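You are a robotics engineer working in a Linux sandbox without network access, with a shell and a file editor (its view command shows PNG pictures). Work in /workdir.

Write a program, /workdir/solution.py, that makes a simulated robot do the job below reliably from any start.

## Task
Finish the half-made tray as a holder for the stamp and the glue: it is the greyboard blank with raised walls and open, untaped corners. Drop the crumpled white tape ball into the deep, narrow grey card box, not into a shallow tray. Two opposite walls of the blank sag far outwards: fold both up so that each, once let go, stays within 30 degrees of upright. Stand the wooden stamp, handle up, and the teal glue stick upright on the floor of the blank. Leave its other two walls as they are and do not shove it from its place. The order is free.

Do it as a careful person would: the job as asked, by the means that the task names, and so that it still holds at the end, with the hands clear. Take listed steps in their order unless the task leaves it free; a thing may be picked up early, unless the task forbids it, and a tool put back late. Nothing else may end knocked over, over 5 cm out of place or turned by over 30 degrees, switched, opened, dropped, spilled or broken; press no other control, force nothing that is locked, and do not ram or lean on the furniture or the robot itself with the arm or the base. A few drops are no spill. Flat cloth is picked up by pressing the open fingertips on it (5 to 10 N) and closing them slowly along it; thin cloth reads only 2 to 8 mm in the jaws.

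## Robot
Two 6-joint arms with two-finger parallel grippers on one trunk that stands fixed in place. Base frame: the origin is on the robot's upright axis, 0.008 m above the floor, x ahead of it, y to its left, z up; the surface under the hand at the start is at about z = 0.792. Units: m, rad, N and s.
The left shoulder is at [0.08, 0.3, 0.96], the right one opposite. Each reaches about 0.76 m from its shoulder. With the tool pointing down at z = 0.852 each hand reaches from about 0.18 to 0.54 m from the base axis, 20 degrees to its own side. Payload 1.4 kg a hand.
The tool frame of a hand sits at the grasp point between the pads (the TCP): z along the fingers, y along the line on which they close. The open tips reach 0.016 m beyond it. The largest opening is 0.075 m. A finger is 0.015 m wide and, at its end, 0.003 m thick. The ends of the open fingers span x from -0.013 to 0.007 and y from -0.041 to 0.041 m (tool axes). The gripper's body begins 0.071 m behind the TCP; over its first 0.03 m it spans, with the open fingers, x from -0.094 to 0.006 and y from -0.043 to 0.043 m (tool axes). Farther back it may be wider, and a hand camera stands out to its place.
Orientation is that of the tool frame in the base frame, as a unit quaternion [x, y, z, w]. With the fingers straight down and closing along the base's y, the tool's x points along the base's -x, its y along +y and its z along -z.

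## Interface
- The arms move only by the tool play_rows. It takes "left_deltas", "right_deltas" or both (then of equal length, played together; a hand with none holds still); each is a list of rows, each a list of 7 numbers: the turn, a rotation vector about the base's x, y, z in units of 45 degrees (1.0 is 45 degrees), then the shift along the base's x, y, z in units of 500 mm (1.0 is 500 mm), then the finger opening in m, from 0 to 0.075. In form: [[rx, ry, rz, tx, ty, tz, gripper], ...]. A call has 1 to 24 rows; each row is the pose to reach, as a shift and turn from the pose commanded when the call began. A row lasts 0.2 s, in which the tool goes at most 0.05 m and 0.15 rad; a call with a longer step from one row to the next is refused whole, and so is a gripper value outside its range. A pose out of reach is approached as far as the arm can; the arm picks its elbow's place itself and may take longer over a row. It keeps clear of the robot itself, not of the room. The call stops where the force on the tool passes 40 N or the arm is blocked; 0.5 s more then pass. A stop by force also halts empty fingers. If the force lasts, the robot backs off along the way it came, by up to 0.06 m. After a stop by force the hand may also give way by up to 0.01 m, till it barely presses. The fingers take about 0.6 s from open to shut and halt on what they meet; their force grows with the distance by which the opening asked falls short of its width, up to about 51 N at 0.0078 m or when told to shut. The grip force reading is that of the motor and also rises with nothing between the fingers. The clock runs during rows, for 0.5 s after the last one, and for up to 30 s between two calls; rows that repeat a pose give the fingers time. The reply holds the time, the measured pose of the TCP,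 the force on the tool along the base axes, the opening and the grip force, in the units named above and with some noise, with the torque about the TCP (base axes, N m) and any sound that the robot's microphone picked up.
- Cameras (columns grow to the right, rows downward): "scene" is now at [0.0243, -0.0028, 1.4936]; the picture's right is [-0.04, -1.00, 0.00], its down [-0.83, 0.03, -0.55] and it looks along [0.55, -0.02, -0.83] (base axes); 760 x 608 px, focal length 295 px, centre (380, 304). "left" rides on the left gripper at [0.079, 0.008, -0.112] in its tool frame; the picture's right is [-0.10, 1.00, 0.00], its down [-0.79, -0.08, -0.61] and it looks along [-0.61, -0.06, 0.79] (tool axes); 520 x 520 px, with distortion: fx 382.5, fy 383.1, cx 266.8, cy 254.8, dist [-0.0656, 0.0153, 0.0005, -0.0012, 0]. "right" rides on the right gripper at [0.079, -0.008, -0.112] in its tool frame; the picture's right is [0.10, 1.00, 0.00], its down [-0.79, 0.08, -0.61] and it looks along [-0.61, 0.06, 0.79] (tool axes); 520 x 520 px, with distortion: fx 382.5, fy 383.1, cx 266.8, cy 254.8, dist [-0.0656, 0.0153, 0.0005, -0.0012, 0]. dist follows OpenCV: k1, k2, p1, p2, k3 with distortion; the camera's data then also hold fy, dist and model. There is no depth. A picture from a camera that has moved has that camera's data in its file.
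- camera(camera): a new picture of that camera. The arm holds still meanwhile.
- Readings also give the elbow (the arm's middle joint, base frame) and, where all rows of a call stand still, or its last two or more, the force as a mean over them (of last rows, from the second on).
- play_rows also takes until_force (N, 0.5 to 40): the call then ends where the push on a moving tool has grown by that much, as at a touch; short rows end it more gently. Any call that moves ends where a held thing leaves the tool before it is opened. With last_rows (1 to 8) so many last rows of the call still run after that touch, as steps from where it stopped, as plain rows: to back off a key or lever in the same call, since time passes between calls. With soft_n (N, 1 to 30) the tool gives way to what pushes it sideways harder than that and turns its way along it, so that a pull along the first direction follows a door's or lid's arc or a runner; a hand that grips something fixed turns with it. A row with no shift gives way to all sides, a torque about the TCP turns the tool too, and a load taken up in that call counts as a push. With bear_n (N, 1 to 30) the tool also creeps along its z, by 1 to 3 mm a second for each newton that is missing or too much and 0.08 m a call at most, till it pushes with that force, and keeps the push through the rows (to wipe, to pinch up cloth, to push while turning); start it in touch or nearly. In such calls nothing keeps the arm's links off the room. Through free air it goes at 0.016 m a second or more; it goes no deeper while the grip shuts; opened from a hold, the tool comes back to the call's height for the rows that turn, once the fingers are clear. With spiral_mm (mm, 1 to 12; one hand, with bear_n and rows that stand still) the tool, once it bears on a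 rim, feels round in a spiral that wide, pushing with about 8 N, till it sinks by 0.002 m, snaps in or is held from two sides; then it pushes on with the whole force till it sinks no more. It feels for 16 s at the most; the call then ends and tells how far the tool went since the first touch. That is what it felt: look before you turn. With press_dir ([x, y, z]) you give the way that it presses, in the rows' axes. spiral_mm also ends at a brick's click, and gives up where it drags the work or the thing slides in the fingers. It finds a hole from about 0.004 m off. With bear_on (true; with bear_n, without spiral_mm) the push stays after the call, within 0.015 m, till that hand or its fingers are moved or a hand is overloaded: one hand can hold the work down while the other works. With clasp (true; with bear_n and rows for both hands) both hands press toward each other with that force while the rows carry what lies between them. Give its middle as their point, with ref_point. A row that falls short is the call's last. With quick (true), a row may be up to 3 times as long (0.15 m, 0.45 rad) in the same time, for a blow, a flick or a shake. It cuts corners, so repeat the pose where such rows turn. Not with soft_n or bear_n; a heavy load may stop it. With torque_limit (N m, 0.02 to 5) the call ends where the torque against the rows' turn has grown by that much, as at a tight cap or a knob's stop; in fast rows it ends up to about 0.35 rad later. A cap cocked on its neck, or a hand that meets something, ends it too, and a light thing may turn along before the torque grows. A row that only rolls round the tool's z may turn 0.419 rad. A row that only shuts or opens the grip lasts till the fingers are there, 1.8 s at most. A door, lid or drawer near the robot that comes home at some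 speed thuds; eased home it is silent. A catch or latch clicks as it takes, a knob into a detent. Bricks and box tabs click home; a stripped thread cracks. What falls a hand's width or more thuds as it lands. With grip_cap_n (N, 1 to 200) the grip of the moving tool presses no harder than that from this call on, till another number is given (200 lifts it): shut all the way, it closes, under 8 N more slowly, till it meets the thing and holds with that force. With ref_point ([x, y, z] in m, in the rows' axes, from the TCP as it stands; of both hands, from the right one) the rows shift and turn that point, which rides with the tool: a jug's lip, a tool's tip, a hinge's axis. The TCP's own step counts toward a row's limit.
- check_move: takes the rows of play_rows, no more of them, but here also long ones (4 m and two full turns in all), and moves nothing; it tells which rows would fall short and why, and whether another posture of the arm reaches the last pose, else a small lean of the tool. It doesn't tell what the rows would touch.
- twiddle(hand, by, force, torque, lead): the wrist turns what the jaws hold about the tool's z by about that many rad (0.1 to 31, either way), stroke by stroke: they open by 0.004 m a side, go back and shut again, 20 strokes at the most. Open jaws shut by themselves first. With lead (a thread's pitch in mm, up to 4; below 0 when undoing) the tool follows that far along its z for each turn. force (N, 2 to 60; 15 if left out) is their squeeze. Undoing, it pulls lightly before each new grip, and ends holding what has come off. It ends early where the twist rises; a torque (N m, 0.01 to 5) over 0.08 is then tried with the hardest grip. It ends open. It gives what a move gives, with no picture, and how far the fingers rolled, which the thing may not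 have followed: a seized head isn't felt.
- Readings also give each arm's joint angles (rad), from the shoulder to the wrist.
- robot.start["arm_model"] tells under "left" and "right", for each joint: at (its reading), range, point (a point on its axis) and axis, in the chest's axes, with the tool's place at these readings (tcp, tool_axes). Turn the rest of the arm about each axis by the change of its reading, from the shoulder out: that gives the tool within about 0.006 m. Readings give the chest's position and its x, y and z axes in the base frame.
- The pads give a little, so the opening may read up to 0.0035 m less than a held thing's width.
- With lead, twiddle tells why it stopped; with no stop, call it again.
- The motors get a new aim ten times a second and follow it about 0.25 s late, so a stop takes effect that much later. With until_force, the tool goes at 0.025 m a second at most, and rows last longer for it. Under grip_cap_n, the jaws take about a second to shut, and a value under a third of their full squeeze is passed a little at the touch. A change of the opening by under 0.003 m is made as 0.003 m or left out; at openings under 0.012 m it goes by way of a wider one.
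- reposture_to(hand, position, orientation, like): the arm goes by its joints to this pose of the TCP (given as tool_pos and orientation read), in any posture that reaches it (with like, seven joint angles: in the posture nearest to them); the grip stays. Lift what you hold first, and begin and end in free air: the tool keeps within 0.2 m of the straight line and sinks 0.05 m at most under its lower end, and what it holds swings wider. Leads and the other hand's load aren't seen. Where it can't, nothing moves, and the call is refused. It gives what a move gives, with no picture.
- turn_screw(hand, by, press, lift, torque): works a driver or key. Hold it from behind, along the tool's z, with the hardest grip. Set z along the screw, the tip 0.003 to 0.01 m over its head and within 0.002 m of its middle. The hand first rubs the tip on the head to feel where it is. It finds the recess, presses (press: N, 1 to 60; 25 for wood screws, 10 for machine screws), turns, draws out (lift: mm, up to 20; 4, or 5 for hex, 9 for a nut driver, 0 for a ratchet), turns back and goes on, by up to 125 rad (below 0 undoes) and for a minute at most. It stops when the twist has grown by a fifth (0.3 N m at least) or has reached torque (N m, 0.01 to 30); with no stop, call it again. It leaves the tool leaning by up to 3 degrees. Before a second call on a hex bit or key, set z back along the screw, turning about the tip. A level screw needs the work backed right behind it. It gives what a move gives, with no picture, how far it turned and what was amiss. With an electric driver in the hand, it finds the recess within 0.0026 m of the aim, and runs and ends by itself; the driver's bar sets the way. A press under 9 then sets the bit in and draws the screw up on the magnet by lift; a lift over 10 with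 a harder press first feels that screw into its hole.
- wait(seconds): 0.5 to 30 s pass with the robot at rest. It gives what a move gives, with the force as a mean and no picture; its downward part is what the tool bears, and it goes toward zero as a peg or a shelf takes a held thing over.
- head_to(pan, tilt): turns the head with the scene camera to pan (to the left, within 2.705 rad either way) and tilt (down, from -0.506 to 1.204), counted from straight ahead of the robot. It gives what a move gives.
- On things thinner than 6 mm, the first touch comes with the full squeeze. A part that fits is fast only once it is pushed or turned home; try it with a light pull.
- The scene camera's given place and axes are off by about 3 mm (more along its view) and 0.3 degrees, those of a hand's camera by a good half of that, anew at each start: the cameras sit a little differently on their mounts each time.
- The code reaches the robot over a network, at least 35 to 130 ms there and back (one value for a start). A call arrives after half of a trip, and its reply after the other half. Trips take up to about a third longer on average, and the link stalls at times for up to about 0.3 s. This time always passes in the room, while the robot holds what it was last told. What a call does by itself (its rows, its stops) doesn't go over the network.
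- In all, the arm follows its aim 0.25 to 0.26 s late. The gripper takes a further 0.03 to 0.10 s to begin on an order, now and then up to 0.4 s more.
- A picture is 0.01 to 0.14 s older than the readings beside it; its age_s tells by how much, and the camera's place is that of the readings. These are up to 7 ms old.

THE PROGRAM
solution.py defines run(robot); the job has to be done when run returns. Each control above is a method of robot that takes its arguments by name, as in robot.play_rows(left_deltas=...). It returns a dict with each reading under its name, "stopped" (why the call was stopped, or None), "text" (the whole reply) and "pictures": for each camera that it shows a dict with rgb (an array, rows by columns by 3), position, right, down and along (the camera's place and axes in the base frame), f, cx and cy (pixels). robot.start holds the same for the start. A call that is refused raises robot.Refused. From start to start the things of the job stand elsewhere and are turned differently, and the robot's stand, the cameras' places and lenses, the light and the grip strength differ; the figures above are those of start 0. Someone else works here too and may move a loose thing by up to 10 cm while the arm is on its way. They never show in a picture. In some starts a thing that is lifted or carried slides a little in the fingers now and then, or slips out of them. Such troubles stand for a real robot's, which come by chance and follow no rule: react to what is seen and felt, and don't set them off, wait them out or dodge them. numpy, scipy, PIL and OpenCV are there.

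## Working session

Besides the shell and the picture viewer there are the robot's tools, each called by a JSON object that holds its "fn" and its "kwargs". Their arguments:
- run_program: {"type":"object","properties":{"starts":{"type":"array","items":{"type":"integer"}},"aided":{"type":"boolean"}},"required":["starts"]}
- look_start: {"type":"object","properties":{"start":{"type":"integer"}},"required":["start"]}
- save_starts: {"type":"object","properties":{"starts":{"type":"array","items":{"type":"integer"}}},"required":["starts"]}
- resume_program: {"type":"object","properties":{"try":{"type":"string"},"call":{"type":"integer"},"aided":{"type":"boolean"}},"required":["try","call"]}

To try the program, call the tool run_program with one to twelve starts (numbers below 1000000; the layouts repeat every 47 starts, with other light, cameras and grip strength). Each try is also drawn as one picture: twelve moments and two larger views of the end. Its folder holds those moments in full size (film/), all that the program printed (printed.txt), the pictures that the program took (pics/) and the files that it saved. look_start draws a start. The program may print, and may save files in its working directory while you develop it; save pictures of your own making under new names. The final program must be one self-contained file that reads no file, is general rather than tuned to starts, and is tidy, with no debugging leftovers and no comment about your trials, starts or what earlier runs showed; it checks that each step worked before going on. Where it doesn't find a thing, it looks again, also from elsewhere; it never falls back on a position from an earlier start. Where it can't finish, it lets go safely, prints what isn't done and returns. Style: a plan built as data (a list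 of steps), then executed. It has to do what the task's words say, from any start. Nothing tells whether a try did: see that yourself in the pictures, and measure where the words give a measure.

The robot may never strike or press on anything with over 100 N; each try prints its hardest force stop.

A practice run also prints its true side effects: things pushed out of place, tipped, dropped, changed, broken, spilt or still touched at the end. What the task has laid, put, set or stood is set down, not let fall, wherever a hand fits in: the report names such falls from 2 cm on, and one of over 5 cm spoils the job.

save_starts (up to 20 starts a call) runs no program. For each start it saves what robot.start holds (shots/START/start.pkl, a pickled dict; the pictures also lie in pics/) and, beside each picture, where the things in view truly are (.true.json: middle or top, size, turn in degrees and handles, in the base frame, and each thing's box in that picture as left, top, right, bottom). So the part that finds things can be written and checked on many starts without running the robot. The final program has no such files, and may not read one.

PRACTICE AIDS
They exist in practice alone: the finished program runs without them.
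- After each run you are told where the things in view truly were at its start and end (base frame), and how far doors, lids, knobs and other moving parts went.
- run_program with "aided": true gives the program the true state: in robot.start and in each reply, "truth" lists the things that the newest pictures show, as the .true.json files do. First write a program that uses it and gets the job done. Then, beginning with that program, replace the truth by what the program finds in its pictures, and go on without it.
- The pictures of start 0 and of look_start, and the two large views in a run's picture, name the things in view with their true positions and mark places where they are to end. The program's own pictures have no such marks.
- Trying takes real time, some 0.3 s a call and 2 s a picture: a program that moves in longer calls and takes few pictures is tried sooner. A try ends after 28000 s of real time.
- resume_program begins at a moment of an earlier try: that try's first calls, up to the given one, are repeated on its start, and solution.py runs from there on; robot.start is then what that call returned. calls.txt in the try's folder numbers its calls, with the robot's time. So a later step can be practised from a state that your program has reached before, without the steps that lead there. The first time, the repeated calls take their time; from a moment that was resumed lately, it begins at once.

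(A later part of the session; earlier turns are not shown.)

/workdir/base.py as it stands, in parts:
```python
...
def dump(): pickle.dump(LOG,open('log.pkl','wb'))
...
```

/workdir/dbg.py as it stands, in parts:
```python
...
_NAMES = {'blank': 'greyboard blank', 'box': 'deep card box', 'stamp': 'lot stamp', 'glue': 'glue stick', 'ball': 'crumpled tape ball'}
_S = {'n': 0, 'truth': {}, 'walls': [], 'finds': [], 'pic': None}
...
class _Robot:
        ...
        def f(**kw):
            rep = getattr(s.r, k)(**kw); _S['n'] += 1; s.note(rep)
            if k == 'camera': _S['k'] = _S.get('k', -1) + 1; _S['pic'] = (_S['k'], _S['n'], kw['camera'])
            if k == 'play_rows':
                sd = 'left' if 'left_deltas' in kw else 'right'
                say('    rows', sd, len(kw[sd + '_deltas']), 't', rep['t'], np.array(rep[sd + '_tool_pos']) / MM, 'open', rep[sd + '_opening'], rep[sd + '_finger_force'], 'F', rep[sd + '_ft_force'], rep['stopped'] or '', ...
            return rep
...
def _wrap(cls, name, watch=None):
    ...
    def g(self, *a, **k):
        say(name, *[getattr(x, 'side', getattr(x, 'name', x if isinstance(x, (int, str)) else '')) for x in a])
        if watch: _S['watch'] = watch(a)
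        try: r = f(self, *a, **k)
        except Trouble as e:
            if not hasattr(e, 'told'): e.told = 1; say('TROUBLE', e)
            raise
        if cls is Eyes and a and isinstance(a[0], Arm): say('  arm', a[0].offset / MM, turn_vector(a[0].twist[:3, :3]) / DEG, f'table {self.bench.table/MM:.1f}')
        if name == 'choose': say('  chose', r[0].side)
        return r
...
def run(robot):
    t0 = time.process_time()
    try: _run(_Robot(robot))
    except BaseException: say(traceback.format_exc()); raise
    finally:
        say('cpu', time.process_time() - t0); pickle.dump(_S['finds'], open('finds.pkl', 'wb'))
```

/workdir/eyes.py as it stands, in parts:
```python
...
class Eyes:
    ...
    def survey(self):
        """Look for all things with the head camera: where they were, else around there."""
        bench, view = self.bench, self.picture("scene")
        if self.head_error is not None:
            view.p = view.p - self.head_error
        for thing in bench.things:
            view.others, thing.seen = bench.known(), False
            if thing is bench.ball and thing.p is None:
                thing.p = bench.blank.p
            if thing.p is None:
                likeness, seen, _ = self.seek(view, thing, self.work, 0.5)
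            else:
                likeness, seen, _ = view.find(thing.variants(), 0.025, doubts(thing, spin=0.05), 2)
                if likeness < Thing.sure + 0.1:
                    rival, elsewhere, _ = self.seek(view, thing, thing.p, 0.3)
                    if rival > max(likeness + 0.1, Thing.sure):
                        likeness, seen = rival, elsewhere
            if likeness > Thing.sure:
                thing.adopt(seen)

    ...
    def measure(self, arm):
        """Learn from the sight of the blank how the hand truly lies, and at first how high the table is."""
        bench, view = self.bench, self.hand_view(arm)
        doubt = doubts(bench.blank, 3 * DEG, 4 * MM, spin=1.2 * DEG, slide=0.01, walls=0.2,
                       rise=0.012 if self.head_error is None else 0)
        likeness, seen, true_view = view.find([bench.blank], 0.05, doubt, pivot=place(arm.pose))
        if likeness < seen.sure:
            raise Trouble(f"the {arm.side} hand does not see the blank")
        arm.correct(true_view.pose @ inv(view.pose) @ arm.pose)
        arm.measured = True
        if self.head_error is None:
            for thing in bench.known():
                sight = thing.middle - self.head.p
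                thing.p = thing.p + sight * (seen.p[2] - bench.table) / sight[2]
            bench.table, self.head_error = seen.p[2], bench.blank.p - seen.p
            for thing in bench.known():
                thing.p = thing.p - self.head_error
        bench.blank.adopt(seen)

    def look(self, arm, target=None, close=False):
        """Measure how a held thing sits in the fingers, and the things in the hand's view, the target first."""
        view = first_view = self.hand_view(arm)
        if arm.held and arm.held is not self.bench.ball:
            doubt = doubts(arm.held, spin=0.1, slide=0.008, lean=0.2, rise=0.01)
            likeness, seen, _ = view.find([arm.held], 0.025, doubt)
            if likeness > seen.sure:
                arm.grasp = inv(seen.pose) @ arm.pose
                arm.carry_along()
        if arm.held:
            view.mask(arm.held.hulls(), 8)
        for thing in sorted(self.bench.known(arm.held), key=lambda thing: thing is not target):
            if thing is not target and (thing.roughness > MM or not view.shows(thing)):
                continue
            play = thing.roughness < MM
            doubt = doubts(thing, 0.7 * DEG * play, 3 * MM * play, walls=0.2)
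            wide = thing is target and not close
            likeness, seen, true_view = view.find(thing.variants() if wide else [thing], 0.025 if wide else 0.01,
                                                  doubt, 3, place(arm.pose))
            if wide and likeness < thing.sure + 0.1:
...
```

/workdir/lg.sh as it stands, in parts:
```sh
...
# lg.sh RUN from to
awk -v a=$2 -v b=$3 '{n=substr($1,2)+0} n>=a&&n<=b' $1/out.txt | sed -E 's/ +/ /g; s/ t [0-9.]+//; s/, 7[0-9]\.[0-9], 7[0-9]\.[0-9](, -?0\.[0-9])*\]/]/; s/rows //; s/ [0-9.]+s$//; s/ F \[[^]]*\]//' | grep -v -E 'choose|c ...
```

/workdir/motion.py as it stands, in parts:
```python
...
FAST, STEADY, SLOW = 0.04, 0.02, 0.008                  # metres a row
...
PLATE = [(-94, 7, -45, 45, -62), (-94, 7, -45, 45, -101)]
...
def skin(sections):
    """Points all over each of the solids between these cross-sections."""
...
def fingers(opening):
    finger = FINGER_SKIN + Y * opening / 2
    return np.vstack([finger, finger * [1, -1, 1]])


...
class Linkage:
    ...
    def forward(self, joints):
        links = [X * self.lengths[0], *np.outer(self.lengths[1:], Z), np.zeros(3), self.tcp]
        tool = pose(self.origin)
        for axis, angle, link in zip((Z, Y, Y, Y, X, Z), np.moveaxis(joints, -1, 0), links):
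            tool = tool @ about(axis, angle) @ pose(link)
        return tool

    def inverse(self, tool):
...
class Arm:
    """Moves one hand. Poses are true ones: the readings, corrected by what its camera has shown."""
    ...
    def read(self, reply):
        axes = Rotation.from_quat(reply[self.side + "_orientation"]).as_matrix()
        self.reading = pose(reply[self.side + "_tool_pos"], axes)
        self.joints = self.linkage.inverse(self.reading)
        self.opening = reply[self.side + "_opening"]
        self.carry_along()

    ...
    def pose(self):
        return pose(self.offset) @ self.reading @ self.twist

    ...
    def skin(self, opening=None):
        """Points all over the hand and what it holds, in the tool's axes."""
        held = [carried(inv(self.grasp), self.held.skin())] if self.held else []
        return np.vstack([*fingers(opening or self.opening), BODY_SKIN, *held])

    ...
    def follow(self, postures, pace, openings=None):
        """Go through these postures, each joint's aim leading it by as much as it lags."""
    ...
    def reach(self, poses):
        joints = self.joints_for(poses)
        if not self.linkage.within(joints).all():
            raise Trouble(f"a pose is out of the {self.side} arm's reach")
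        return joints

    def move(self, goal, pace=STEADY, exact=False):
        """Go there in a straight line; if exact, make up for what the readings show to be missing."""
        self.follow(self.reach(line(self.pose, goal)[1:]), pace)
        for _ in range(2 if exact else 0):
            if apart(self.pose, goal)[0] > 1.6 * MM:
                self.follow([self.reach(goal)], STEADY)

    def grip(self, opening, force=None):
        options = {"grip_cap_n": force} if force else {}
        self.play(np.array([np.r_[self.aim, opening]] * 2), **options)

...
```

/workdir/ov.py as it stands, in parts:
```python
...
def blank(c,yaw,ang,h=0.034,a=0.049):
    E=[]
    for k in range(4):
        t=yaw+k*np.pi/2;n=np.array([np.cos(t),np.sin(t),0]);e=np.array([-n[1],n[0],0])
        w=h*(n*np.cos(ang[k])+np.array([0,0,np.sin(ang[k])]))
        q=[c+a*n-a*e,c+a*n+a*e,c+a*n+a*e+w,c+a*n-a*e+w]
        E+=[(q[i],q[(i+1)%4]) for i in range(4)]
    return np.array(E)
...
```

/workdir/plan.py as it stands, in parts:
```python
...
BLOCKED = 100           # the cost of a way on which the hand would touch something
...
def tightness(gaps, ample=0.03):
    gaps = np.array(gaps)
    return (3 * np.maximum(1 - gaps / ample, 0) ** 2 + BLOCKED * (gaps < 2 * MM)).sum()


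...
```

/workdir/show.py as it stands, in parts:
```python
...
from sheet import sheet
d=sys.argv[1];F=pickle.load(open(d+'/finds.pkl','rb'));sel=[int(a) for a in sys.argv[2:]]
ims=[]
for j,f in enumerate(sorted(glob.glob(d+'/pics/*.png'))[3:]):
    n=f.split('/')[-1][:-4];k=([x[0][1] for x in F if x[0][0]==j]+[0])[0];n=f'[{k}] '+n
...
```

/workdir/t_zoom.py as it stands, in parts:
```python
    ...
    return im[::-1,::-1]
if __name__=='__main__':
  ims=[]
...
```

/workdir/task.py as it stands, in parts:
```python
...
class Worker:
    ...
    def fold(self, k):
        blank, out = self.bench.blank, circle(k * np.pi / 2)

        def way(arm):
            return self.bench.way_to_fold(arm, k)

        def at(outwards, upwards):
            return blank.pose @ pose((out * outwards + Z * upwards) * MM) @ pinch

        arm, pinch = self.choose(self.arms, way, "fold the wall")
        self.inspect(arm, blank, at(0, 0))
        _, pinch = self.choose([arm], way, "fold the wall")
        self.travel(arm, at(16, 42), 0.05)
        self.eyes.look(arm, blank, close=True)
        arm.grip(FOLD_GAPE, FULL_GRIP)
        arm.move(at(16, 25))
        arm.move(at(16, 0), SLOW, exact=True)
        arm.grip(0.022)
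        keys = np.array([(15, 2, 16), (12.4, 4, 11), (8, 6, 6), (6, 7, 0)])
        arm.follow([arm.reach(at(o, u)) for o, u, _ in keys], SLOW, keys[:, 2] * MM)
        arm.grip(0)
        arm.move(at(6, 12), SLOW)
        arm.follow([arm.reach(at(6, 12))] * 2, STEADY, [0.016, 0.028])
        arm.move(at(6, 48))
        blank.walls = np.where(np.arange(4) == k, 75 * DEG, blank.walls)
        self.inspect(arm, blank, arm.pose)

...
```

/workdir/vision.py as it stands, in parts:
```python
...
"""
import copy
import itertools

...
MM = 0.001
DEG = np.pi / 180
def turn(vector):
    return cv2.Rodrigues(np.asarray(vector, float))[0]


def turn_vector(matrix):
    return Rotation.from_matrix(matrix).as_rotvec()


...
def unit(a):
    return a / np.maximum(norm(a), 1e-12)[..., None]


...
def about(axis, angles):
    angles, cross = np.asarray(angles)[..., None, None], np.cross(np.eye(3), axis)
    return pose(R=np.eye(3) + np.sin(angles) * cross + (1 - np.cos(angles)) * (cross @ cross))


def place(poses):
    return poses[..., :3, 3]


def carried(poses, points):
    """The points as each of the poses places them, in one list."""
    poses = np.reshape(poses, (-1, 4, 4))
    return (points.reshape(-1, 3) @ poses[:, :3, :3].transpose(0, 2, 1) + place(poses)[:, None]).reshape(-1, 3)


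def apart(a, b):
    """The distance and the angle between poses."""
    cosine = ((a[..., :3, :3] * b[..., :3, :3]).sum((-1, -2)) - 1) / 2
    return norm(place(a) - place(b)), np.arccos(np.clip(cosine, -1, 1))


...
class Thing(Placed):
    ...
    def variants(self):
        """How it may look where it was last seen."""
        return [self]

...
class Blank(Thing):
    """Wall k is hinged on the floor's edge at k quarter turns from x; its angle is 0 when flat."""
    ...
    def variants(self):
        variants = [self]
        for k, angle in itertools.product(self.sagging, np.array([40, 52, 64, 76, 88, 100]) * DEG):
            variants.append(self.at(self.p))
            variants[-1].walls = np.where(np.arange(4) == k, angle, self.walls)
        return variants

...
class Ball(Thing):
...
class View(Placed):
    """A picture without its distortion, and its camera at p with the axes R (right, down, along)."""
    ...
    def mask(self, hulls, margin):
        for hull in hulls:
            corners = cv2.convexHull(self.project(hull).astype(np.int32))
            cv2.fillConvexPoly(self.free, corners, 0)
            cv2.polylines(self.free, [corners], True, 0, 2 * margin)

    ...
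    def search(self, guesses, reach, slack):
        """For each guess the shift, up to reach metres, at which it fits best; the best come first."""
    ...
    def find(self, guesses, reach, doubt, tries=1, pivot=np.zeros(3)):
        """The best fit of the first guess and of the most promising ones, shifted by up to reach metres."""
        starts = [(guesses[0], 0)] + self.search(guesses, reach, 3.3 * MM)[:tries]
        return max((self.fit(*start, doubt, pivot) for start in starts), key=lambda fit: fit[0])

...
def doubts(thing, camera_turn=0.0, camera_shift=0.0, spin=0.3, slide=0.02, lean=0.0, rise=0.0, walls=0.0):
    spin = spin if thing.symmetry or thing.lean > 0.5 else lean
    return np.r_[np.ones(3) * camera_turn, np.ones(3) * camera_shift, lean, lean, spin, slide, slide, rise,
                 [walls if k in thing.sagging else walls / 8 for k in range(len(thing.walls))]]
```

View /workdir/pics/m.png

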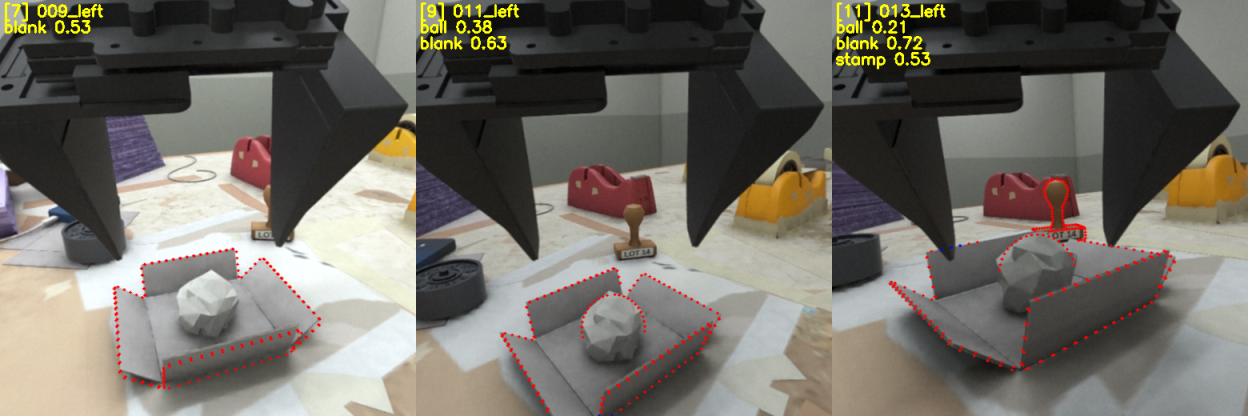

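```bash
cd /workdir && sed -n 1,14p t_zoom.py; cat > t_meas.py <<'E'
from eyes import *
import glob,re,json,pickle,sys
from PIL import Image
np.set_printoptions(precision=1,suppress=True,linewidth=200)
def load(f):
    J=json.load(open(f[:-3]+'json'));J['rgb']=np.array(Image.open(f).convert('RGB'));return J
CAM={'left':([0.079,0.008,-0.112],[[-0.10,1,0],[-.79,-.08,-.61],[-.61,-.06,.79]]),'right':([0.079,-0.008,-0.112],[[0.10,1,0],[-.79,.08,-.61],[-.61,.06,.79]])}
def cases(pat):
  for d in sorted(glob.glob(pat)):
    L=open(d+'/out.txt').read().split('\n');F=pickle.load(open(d+'/finds.pkl','rb'));pics=sorted(glob.glob(d+'/pics/*.png'))[3:]
    yaw=[float(re.search(r' y(-?\d+)',l).group(1)) for l in L if 'rows' in l and 'true' in l][0]
    for i,l in enumerate(L):
        if ' measure ' in l:
            n=int(L[i+1].split(']')[0][1:]);j=[x[0][0] for x in F if x[0][1]==n][0];side=l.split()[-1]
            a,e=[np.array(x.split(),float) for x in re.search(r'at \[(.*?)\].*err \[(.*?)\]',L[i+1]).groups()]
            p=(a-[0,0,16.75]-e)*MM;v=View(load(pics[j]));tool=v.pose@inv(pose(CAM[side][0],turn(turn_vector(np.array(CAM[side][1]).T))))
            v.mask([carried(tool,s) for s in (*fingers(.075),*skin(PLATE))],6)
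            b=Blank().at(p,turn(Z*(yaw+90)*DEG));v.others=[Ball().at(p)] if n<12 else []
            yield d[5:]+side[0],v,b,tool
if __name__=='__main__':
  for name,v,b,tool in cases('runs/01[34]_*'):
    o=f'{name:14s}';g=b.at(np.r_[b.p[:2],.8]);doubt=doubts(g,3*DEG,4*MM,spin=1.2*DEG,slide=.01,walls=.2,rise=.012)
    for t in (0,-4,4):
        w=copy.copy(v);w.pose=tool@about(Y,t*DEG)@inv(tool)@v.pose
        for it in range(2):
            l,s,w=w.find([g] if it==0 else [s],.05 if it==0 else .004,doubt,1,place(tool))
            o+=f' {l:.2f} {turn_vector((inv(tool)@w.pose@inv(v.pose)@tool)[:3,:3])[1]/DEG:+.1f} {(s.p-b.p)[2]/MM:+4.1f}'+(' >' if it==0 else ' |')
    print(o)
E
OMP_NUM_THREADS=1 python3 t_meas.py
```

```text
from t_hand import *
def load(f):
    pic=json.load(open(f+'.json'));pic['rgb']=cv2.imread(f+'.png')[:,:,::-1].copy();return pic
def zoom(pic,th,v,size=(760,760)):
    rgb=cv2.undistort(pic['rgb'],np.array([[v.f[0],0,v.centre[0]],[0,v.f[1],v.centre[1]],[0,0,1]]),np.array(pic['dist'],float))
    U=v.trace(th)[1];c=(U.max(0)+U.min(0))/2;z=min(np.array(size)/(np.ptp(U,axis=0)+24))
    M=np.c_[np.eye(2)*z,np.array(size)/2-c*z];im=cv2.warpAffine((255*(rgb[:,:,::-1]/255)**.8).astype(np.uint8),M,size,flags=cv2.INTER_CUBIC)
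    for u in U*z+M[:,2]:cv2.circle(im,tuple((u*16).astype(int)),22,(0,255,0),-1,cv2.LINE_AA,4)
    return im[::-1,::-1]
if __name__=='__main__':
  ims=[]
  for f,th,sz in(('084_right',Stamp().at(np.array([.708,-.087,.792]),turn(Z*45*DEG)),(400,760)),('035_right',Blank().at(np.array([.566,-.045,.792]),turn(Z*2*DEG)),(1100,760))):
    pic=load('runs/012_start0/pics/'+f);v=View(pic)
    l,t2,v2=v.find([th],.04,doubts(th,3*DEG,.01,spin=.01,slide=0),1,v.p);print(l);ims.append(zoom(pic,t2,v2,sz))
013_start0l    0.65 +1.4 +4.0 > 0.66 +1.4 +4.0 | 0.64 +1.1 +5.0 > 0.66 +1.1 +4.7 | 0.66 +1.5 +3.7 > 0.67 +1.4 +3.9 |
013_start0r    0.73 -0.0 +1.9 > 0.74 +0.0 +1.8 | 0.74 -0.3 +2.4 > 0.73 -0.1 +1.9 | 0.73 +0.2 +1.7 > 0.73 +0.0 +1.8 |
013_start19r   0.68 +0.9 +0.4 > 0.68 +0.8 +0.5 | 0.68 +0.7 +0.7 > 0.69 +0.7 +0.6 | 0.68 +1.0 +0.1 > 0.69 +0.8 +0.4 |
013_start3l    0.79 -2.7 -6.4 > 0.79 -2.7 -6.4 | 0.79 -2.8 -6.2 > 0.79 -2.7 -6.3 | 0.78 -2.6 -6.6 > 0.79 -2.7 -6.5 |
013_start3r    0.75 -0.9 -1.7 > 0.75 -1.1 -1.6 | 0.75 -1.1 -1.5 > 0.75 -1.1 -1.7 | 0.76 -0.8 -1.9 > 0.75 -1.0 -1.6 |
013_start31l   0.73 -0.3 -1.2 > 0.73 -0.3 -1.2 | 0.73 -0.3 -1.1 > 0.73 -0.3 -1.2 | 0.73 -0.2 -1.4 > 0.73 -0.3 -1.2 |
013_start31r   0.69 +1.9 +4.0 > 0.70 +1.9 +4.0 | 0.70 +1.8 +4.3 > 0.70 +1.9 +4.1 | 0.70 +2.0 +3.8 > 0.70 +2.0 +3.9 |
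014_start10l   0.72 +1.6 +1.9 > 0.71 +1.6 +2.0 | 0.71 +1.6 +2.1 > 0.70 +1.6 +2.0 | 0.71 +1.7 +1.8 > 0.71 +1.6 +2.0 |
014_start10r   0.71 +2.9 +2.1 > 0.70 +2.9 +2.2 | 0.70 +2.6 +2.6 > 0.70 +2.9 +2.3 | 0.70 +3.2 +1.6 > 0.71 +3.0 +2.1 |
014_start11l   0.73 +4.3 +9.9 > 0.73 +4.2 +9.9 | 0.69 +4.0 +10.6 > 0.73 +4.2 +10.0 | 0.68 +4.3 +9.9 > 0.73 +4.2 +9.9 |
014_start11r   0.71 -0.4 -0.1 > 0.71 -0.5 -0.1 | 0.67 -0.6 +0.1 > 0.67 -0.5 -0.4 | 0.70 -0.2 -0.5 > 0.71 -0.5 -0.1 |
014_start12l   0.72 +1.4 +1.9 > 0.71 +1.4 +2.0 | 0.33 -2.7 +2.0 > 0.33 -3.2 +3.6 | 0.72 +1.6 +1.7 > 0.71 +1.4 +1.9 |
014_start12r   0.64 +2.1 +4.2 > 0.65 +2.1 +4.3 | 0.63 +2.0 +4.5 > 0.64 +2.1 +4.2 | 0.69 +2.3 +3.4 > 0.70 +2.1 +3.7 |
014_start2l    0.68 -1.3 -4.4 > 0.68 -1.4 -4.2 | 0.68 -1.5 -4.0 > 0.69 -1.4 -4.2 | 0.69 -1.1 -4.6 > 0.69 -1.3 -4.3 |
014_start2r    0.74 -0.1 -1.6 > 0.74 -0.2 -1.3 | 0.73 -0.3 -1.3 > 0.74 -0.3 -1.3 | 0.74 +0.0 -1.9 > 0.74 -0.2 -1.5 |
014_start4l    0.60 +1.8 +4.4 > 0.68 +1.7 +4.3 | 0.59 +1.7 +4.8 > 0.68 +1.7 +4.3 | 0.59 +2.0 +4.3 > 0.68 +1.8 +4.2 |
014_start4r    0.73 +0.9 +2.6 > 0.73 +0.8 +2.6 | 0.73 +0.7 +2.9 > 0.73 +0.8 +2.7 | 0.72 +1.1 +2.2 > 0.73 +0.9 +2.5 |
014_start5l    0.73 +0.9 -0.4 > 0.74 +0.8 -0.3 | 0.73 +0.8 -0.2 > 0.74 +0.8 -0.3 | 0.72 +1.0 -0.5 > 0.74 +0.8 -0.4 |
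014_start5r    0.72 -2.6 -4.8 > 0.72 -2.8 -4.4 | 0.72 -2.8 -4.3 > 0.72 -2.8 -4.4 | 0.71 -2.3 -5.4 > 0.72 -2.7 -4.6 |
014_start7r    0.63 +0.7 -1.0 > 0.65 +0.3 -0.1 | 0.64 +0.3 +0.0 > 0.65 +0.2 +0.0 | 0.65 +0.9 -1.1 > 0.66 +0.5 -0.3 |
014_start8l    0.72 -1.2 -2.4 > 0.72 -1.3 -2.2 | 0.72 -1.3 -2.2 > 0.72 -1.3 -2.2 | 0.72 -1.1 -2.6 > 0.72 -1.2 -2.3 |
014_start8r    0.68 -0.7 -3.1 > 0.68 -0.9 -2.8 | 0.56 -2.5 +6.4 > 0.59 -2.3 +6.7 | 0.67 -0.4 -3.5 > 0.68 -0.8 -2.9 |
```

```bash
cd /workdir && cat > t_off3.py <<'E'
from t_meas import *
from scipy.optimize import least_squares
import os
def data(d):
    """true camera poses from hand views: things fixed at their true places (from the logged fit and its error)"""
    L=open(d+'/out.txt').read().split('\n');F=pickle.load(open(d+'/finds.pkl','rb'));pics=sorted(glob.glob(d+'/pics/*.png'))[3:]
    out=[];side=None
    for i,l in enumerate(L):
        if re.search(r'\] (look|measure) ',l):side=l.split()[2];errs=[];n=int(L[i+1].split(']')[0][1:])
        elif 'survey' in l:side=None
        elif side and ' find ' in l and 'err' in l:
            w=l.split()
            if w[2] in('blank','box') and float(w[4])>.6:errs.append(np.array(re.search(r'err \[(.*?)\]',l).group(1).split(),float)*MM)
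        elif side and '  arm ' in l and errs:
            o,t=[np.array(x.split(),float) for x in re.findall(r'\[([^\]]*)\]',l)[1:3]]
            j=[x[0][0] for x in F if x[0][1]==n][0];v=View(load(pics[j]))
            tool=v.pose@inv(pose(CAM[side][0],turn(turn_vector(np.array(CAM[side][1]).T))))
            out.append((side,tool,pose(o*MM-errs[-1])@tool@pose(R=turn(t*DEG))))
    return out
for d in sorted(glob.glob('runs/014_*')):
    D=data(d);s=int(d.split('start')[1])
    class R: start=pickle.load(open(f'shots/{s}/start.pkl','rb'))
    for side in('left','right'):
        a=Arm(R,side);rd=np.array([x[1] for x in D if x[0]==side][1:]);tr=np.array([x[2] for x in D if x[0]==side][1:])
        if len(rd)<4:continue
        q=a.linkage.inverse(rd);dq=a.linkage.inverse(tr)-q;e=place(tr)-place(rd)
        eb=place(tr)-place(a.linkage.forward(q+dq.mean(0)));home=place(a.linkage.forward(a.joints+dq.mean(0)))-place(a.reading)
        print(f'{s:2d}',side[0],len(rd),'dq',dq.mean(0)/DEG,'mean',e.mean(0)/MM,'A',e.std(0)/MM,'B',eb.std(0)/MM,'home',home/MM)
E
OMP_NUM_THREADS=1 python3 t_off3.py
```

```text
10 l 10 dq [-0.1  0.6 -0.8  1.8 -1.2 -1. ] mean [-2.5  3.4 -4.4] A [0.7 2.  1.4] B [0.9 1.9 1.6] home [-4.1  2.1  0.5]
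11 l 5 dq [ 1.4  1.5 -1.6  3.5  2.5 -0.8] mean [ -2.    8.6 -11.9] A [0.7 4.4 1. ] B [1.5 3.  0.6] home [-7.9  0.   0.2]
11 r 8 dq [ 0.3 -1.8  3.7 -2.5  0.9  1.1] mean [-3.6 -1.8 -1.1] A [0.8 3.6 2.6] B [1.4 3.  3. ] home [-7.  -0.3 -4.5]
12 l 8 dq [ 0.5  0.2 -0.3  0.9  1.7  3.4] mean [-1.   3.6 -2.7] A [1.  1.7 0.9] B [0.9 1.5 0.4] home [-2.7  0.8  0.3]
12 r 7 dq [-0.   0.2 -0.   1.7  0.6 -0.9] mean [-5.  -5.4 -6.2] A [2.1 2.  2.1] B [1.9 1.6 1.8] home [-7.6 -2.5  0.2]
 2 l 5 dq [-0.8 -1.4  1.8 -1.9 -1.5 -1.6] mean [-1.3 -4.2  4.8] A [0.6 1.1 0.9] B [0.3 0.9 0.7] home [ 0.  -1.7  0.2]
 2 r 6 dq [-0.  -0.6  0.8 -0.4  0.6  1.2] mean [-0.4 -1.8  1.2] A [0.4 1.8 1.2] B [0.6 1.8 1.3] home [-1.9 -1.   0. ]
 4 r 5 dq [-0.6 -0.2  0.8 -0.1 -0.4  1. ] mean [-1.7 -4.1 -3.1] A [1.6 1.2 2.2] B [1.4 1.3 2.1] home [-3.8 -1.3 -2. ]
 5 l 9 dq [-0.1  0.2 -0.6  1.2 -0.6 -0.4] mean [-1.7  1.3  0.1] A [0.8 2.5 0.9] B [0.8 2.3 1.1] home [-2.   0.9  2.1]
 5 r 4 dq [ 0.2 -3.9  6.6 -5.6 -2.  -2.3] mean [-6.4  3.   3.3] A [0.6 1.5 0.6] B [0.7 1.4 1.7] home [-7.4  5.2 -5.7]
 7 r 14 dq [ 0.1 -1.1  1.8 -0.4  0.4  1.1] mean [-5.3 -1.2 -1. ] A [2.1 2.2 1. ] B [2.  2.2 1. ] home [-6.7  0.3 -0.6]
 8 r 10 dq [-0.1 -2.7  4.6 -2.8 -0.2  0.9] mean [-5.8 -2.5  1.5] A [1.1 2.9 1.8] B [2.  2.4 2.8] home [-9.7  0.8 -2.9]
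```

```bash
cd /workdir && cat > t_meas2.py <<'E'
from t_meas import *
rng=np.random.default_rng(0);res=[]
for name,v,b,tool in cases('runs/01[34]_*'):
    doubt=doubts(b,3*DEG,4*MM,spin=1.2*DEG,slide=.01,walls=.2,rise=.012);ref=v.find([b],.05,doubt,1,v.p)
    for k in range(6):
        g=b.at(b.p+rng.normal(size=3)*[.008,.005,.008],turn(Z*rng.normal()*1.2*DEG)@b.R);row=[]
        for ds,piv in(([0],place(tool)),([0],v.p),([0,-.015,.015],v.p)):
            l,s,w=v.find([g.at(g.p+d*unit((g.p-v.p)*[1,1,0])) for d in ds],.05,doubt,3,piv)
            row.append(apart(w.pose,ref[2].pose)[1]/DEG if l<ref[0]-.06 else 0)
        res.append(row)
res=np.array(res);print((res>0).sum(0),(res>1.5).sum(0),len(res))
E
OMP_NUM_THREADS=1 python3 t_meas2.py
```

```text
[21 22  2] [18 18  2] 132
```

```bash
cd /workdir && python3 - <<'E'
s=open('eyes.py').read()
s=s.replace('''        likeness, seen, true_view = view.find([bench.blank], 0.05, doubt, pivot=place(arm.pose))
''','''        ahead = unit((bench.blank.p - view.p) * [1, 1, 0])
        guesses = [bench.blank.at(bench.blank.p + ahead * way) for way in (0, -0.01, 0.01, -0.02, 0.02)]
        likeness, seen, true_view = view.find(guesses, 0.05, doubt, 5, view.p)
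''')
s=s.replace("the target first.","the target last.").replace("key=lambda thing: thing is not target)","key=lambda thing: thing is target)")
s=s.replace("view.find(thing.variants(), 0.025, doubts(thing, spin=0.05), 2)","view.find([thing], 0.025, doubts(thing, spin=0.05))")
open('eyes.py','w').write(s)
s=open('vision.py').read()
s=s.replace("np.array([40, 52, 64, 76, 88, 100])","np.array([40, 52, 64, 76])")
open('vision.py','w').write(s)
s=open('plan.py').read()
s=s.replace("return (3 * np.maximum(1 - gaps / ample, 0) ** 2 + BLOCKED * (gaps < 2 * MM)).sum()","""lack = np.maximum(1 - gaps / ample, 0)
    return (3 * lack ** 2 + 14 * lack ** 10 + BLOCKED * (gaps < 2 * MM)).sum()""")
open('plan.py','w').write(s)
s=open('task.py').read()
s=s.replace('''        keys = np.array([(15, 2, 16), (12.4, 4, 11), (8, 6, 6), (6, 7, 0)])
        arm.follow([arm.reach(at(o, u)) for o, u, _ in keys], SLOW, keys[:, 2] * MM)
        arm.grip(0)
        arm.move(at(6, 12), SLOW)
        arm.follow([arm.reach(at(6, 12))] * 2, STEADY, [0.016, 0.028])
        arm.move(at(6, 48))
''','''        pinch = pose(-X * 3 * MM) @ pinch
        keys = np.array([(15, 2, 16), (12.4, 4, 11), (7, 6, 6), (4, 7, 0)])
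        with contextlib.suppress(Trouble):      # the wall gives way in the jaws, which may end the call
            arm.follow([arm.reach(at(o, u)) for o, u, _ in keys], SLOW, keys[:, 2] * MM)
        arm.follow([arm.reach(at(4, 10))] * 2, SLOW, 0)
        arm.grip(0)
        arm.follow([arm.reach(at(4, 12))] * 2, STEADY, [0.016, 0.028])
        arm.move(at(5, 48))
''')
open('task.py','w').write(s)
s=open('vision.py').read()
s=s.replace("import copy\n","import contextlib\nimport copy\n")
open('vision.py','w').write(s)
s=open('dbg.py').read()
s=s.replace("""        if watch: _S['watch'] = watch(a)
""","""        if watch: _S['watch'] = watch(a)
        if cls is Eyes: _S.setdefault('states', []).append(dict(call=_S['n'] + 1, pic=_S.get('k', -1) + 1, what=name, kw=k, table=self.bench.table, head_error=self.head_error, things={t.name: (t.p, t.R, t.walls) for t in self.bench.things},
            target=a[1].name if len(a) > 1 else None, arm=a and dict(side=a[0].side, offset=a[0].offset, twist=a[0].twist, reading=a[0].reading, opening=a[0].opening, grasp=a[0].grasp, held=a[0].held and a[0].held.name), truth={n: _S['truth'].get(m) for n, m in _NAMES.items()}))
""")
s=s.replace("pickle.dump(_S['finds'], open('finds.pkl', 'wb'))","pickle.dump(_S['finds'], open('finds.pkl', 'wb')); pickle.dump(_S.get('states'), open('states.pkl', 'wb'))")
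open('dbg.py','w').write(s)
E
./mk.sh vision.py motion.py plan.py eyes.py task.py dbg.py; sed -i 's/grep -h -E .MOVED|TROUBLE|Error|recover. $d\/out.txt/grep -h -E "MOVED|TROUBLE|Error" $d\/out.txt | grep -v -E "ball .*-[345].\\.\\]"/' sm.sh; cat sm.sh
```

```text
1253 solution.py
#!/bin/bash
# summary of runs: sm.sh 014
for d in /workdir/runs/$1_start*; do echo "== $(basename $d) $(grep -c . $d/calls.txt) calls; $(grep -h 'cpu' $d/out.txt | cut -c1-16)"; grep -h -E "MOVED|TROUBLE|Error" $d/out.txt | grep -v -E "ball .*-[345].\.\]" | cut -c1-150; grep -h 'NOT' $d/printed.txt; done
```

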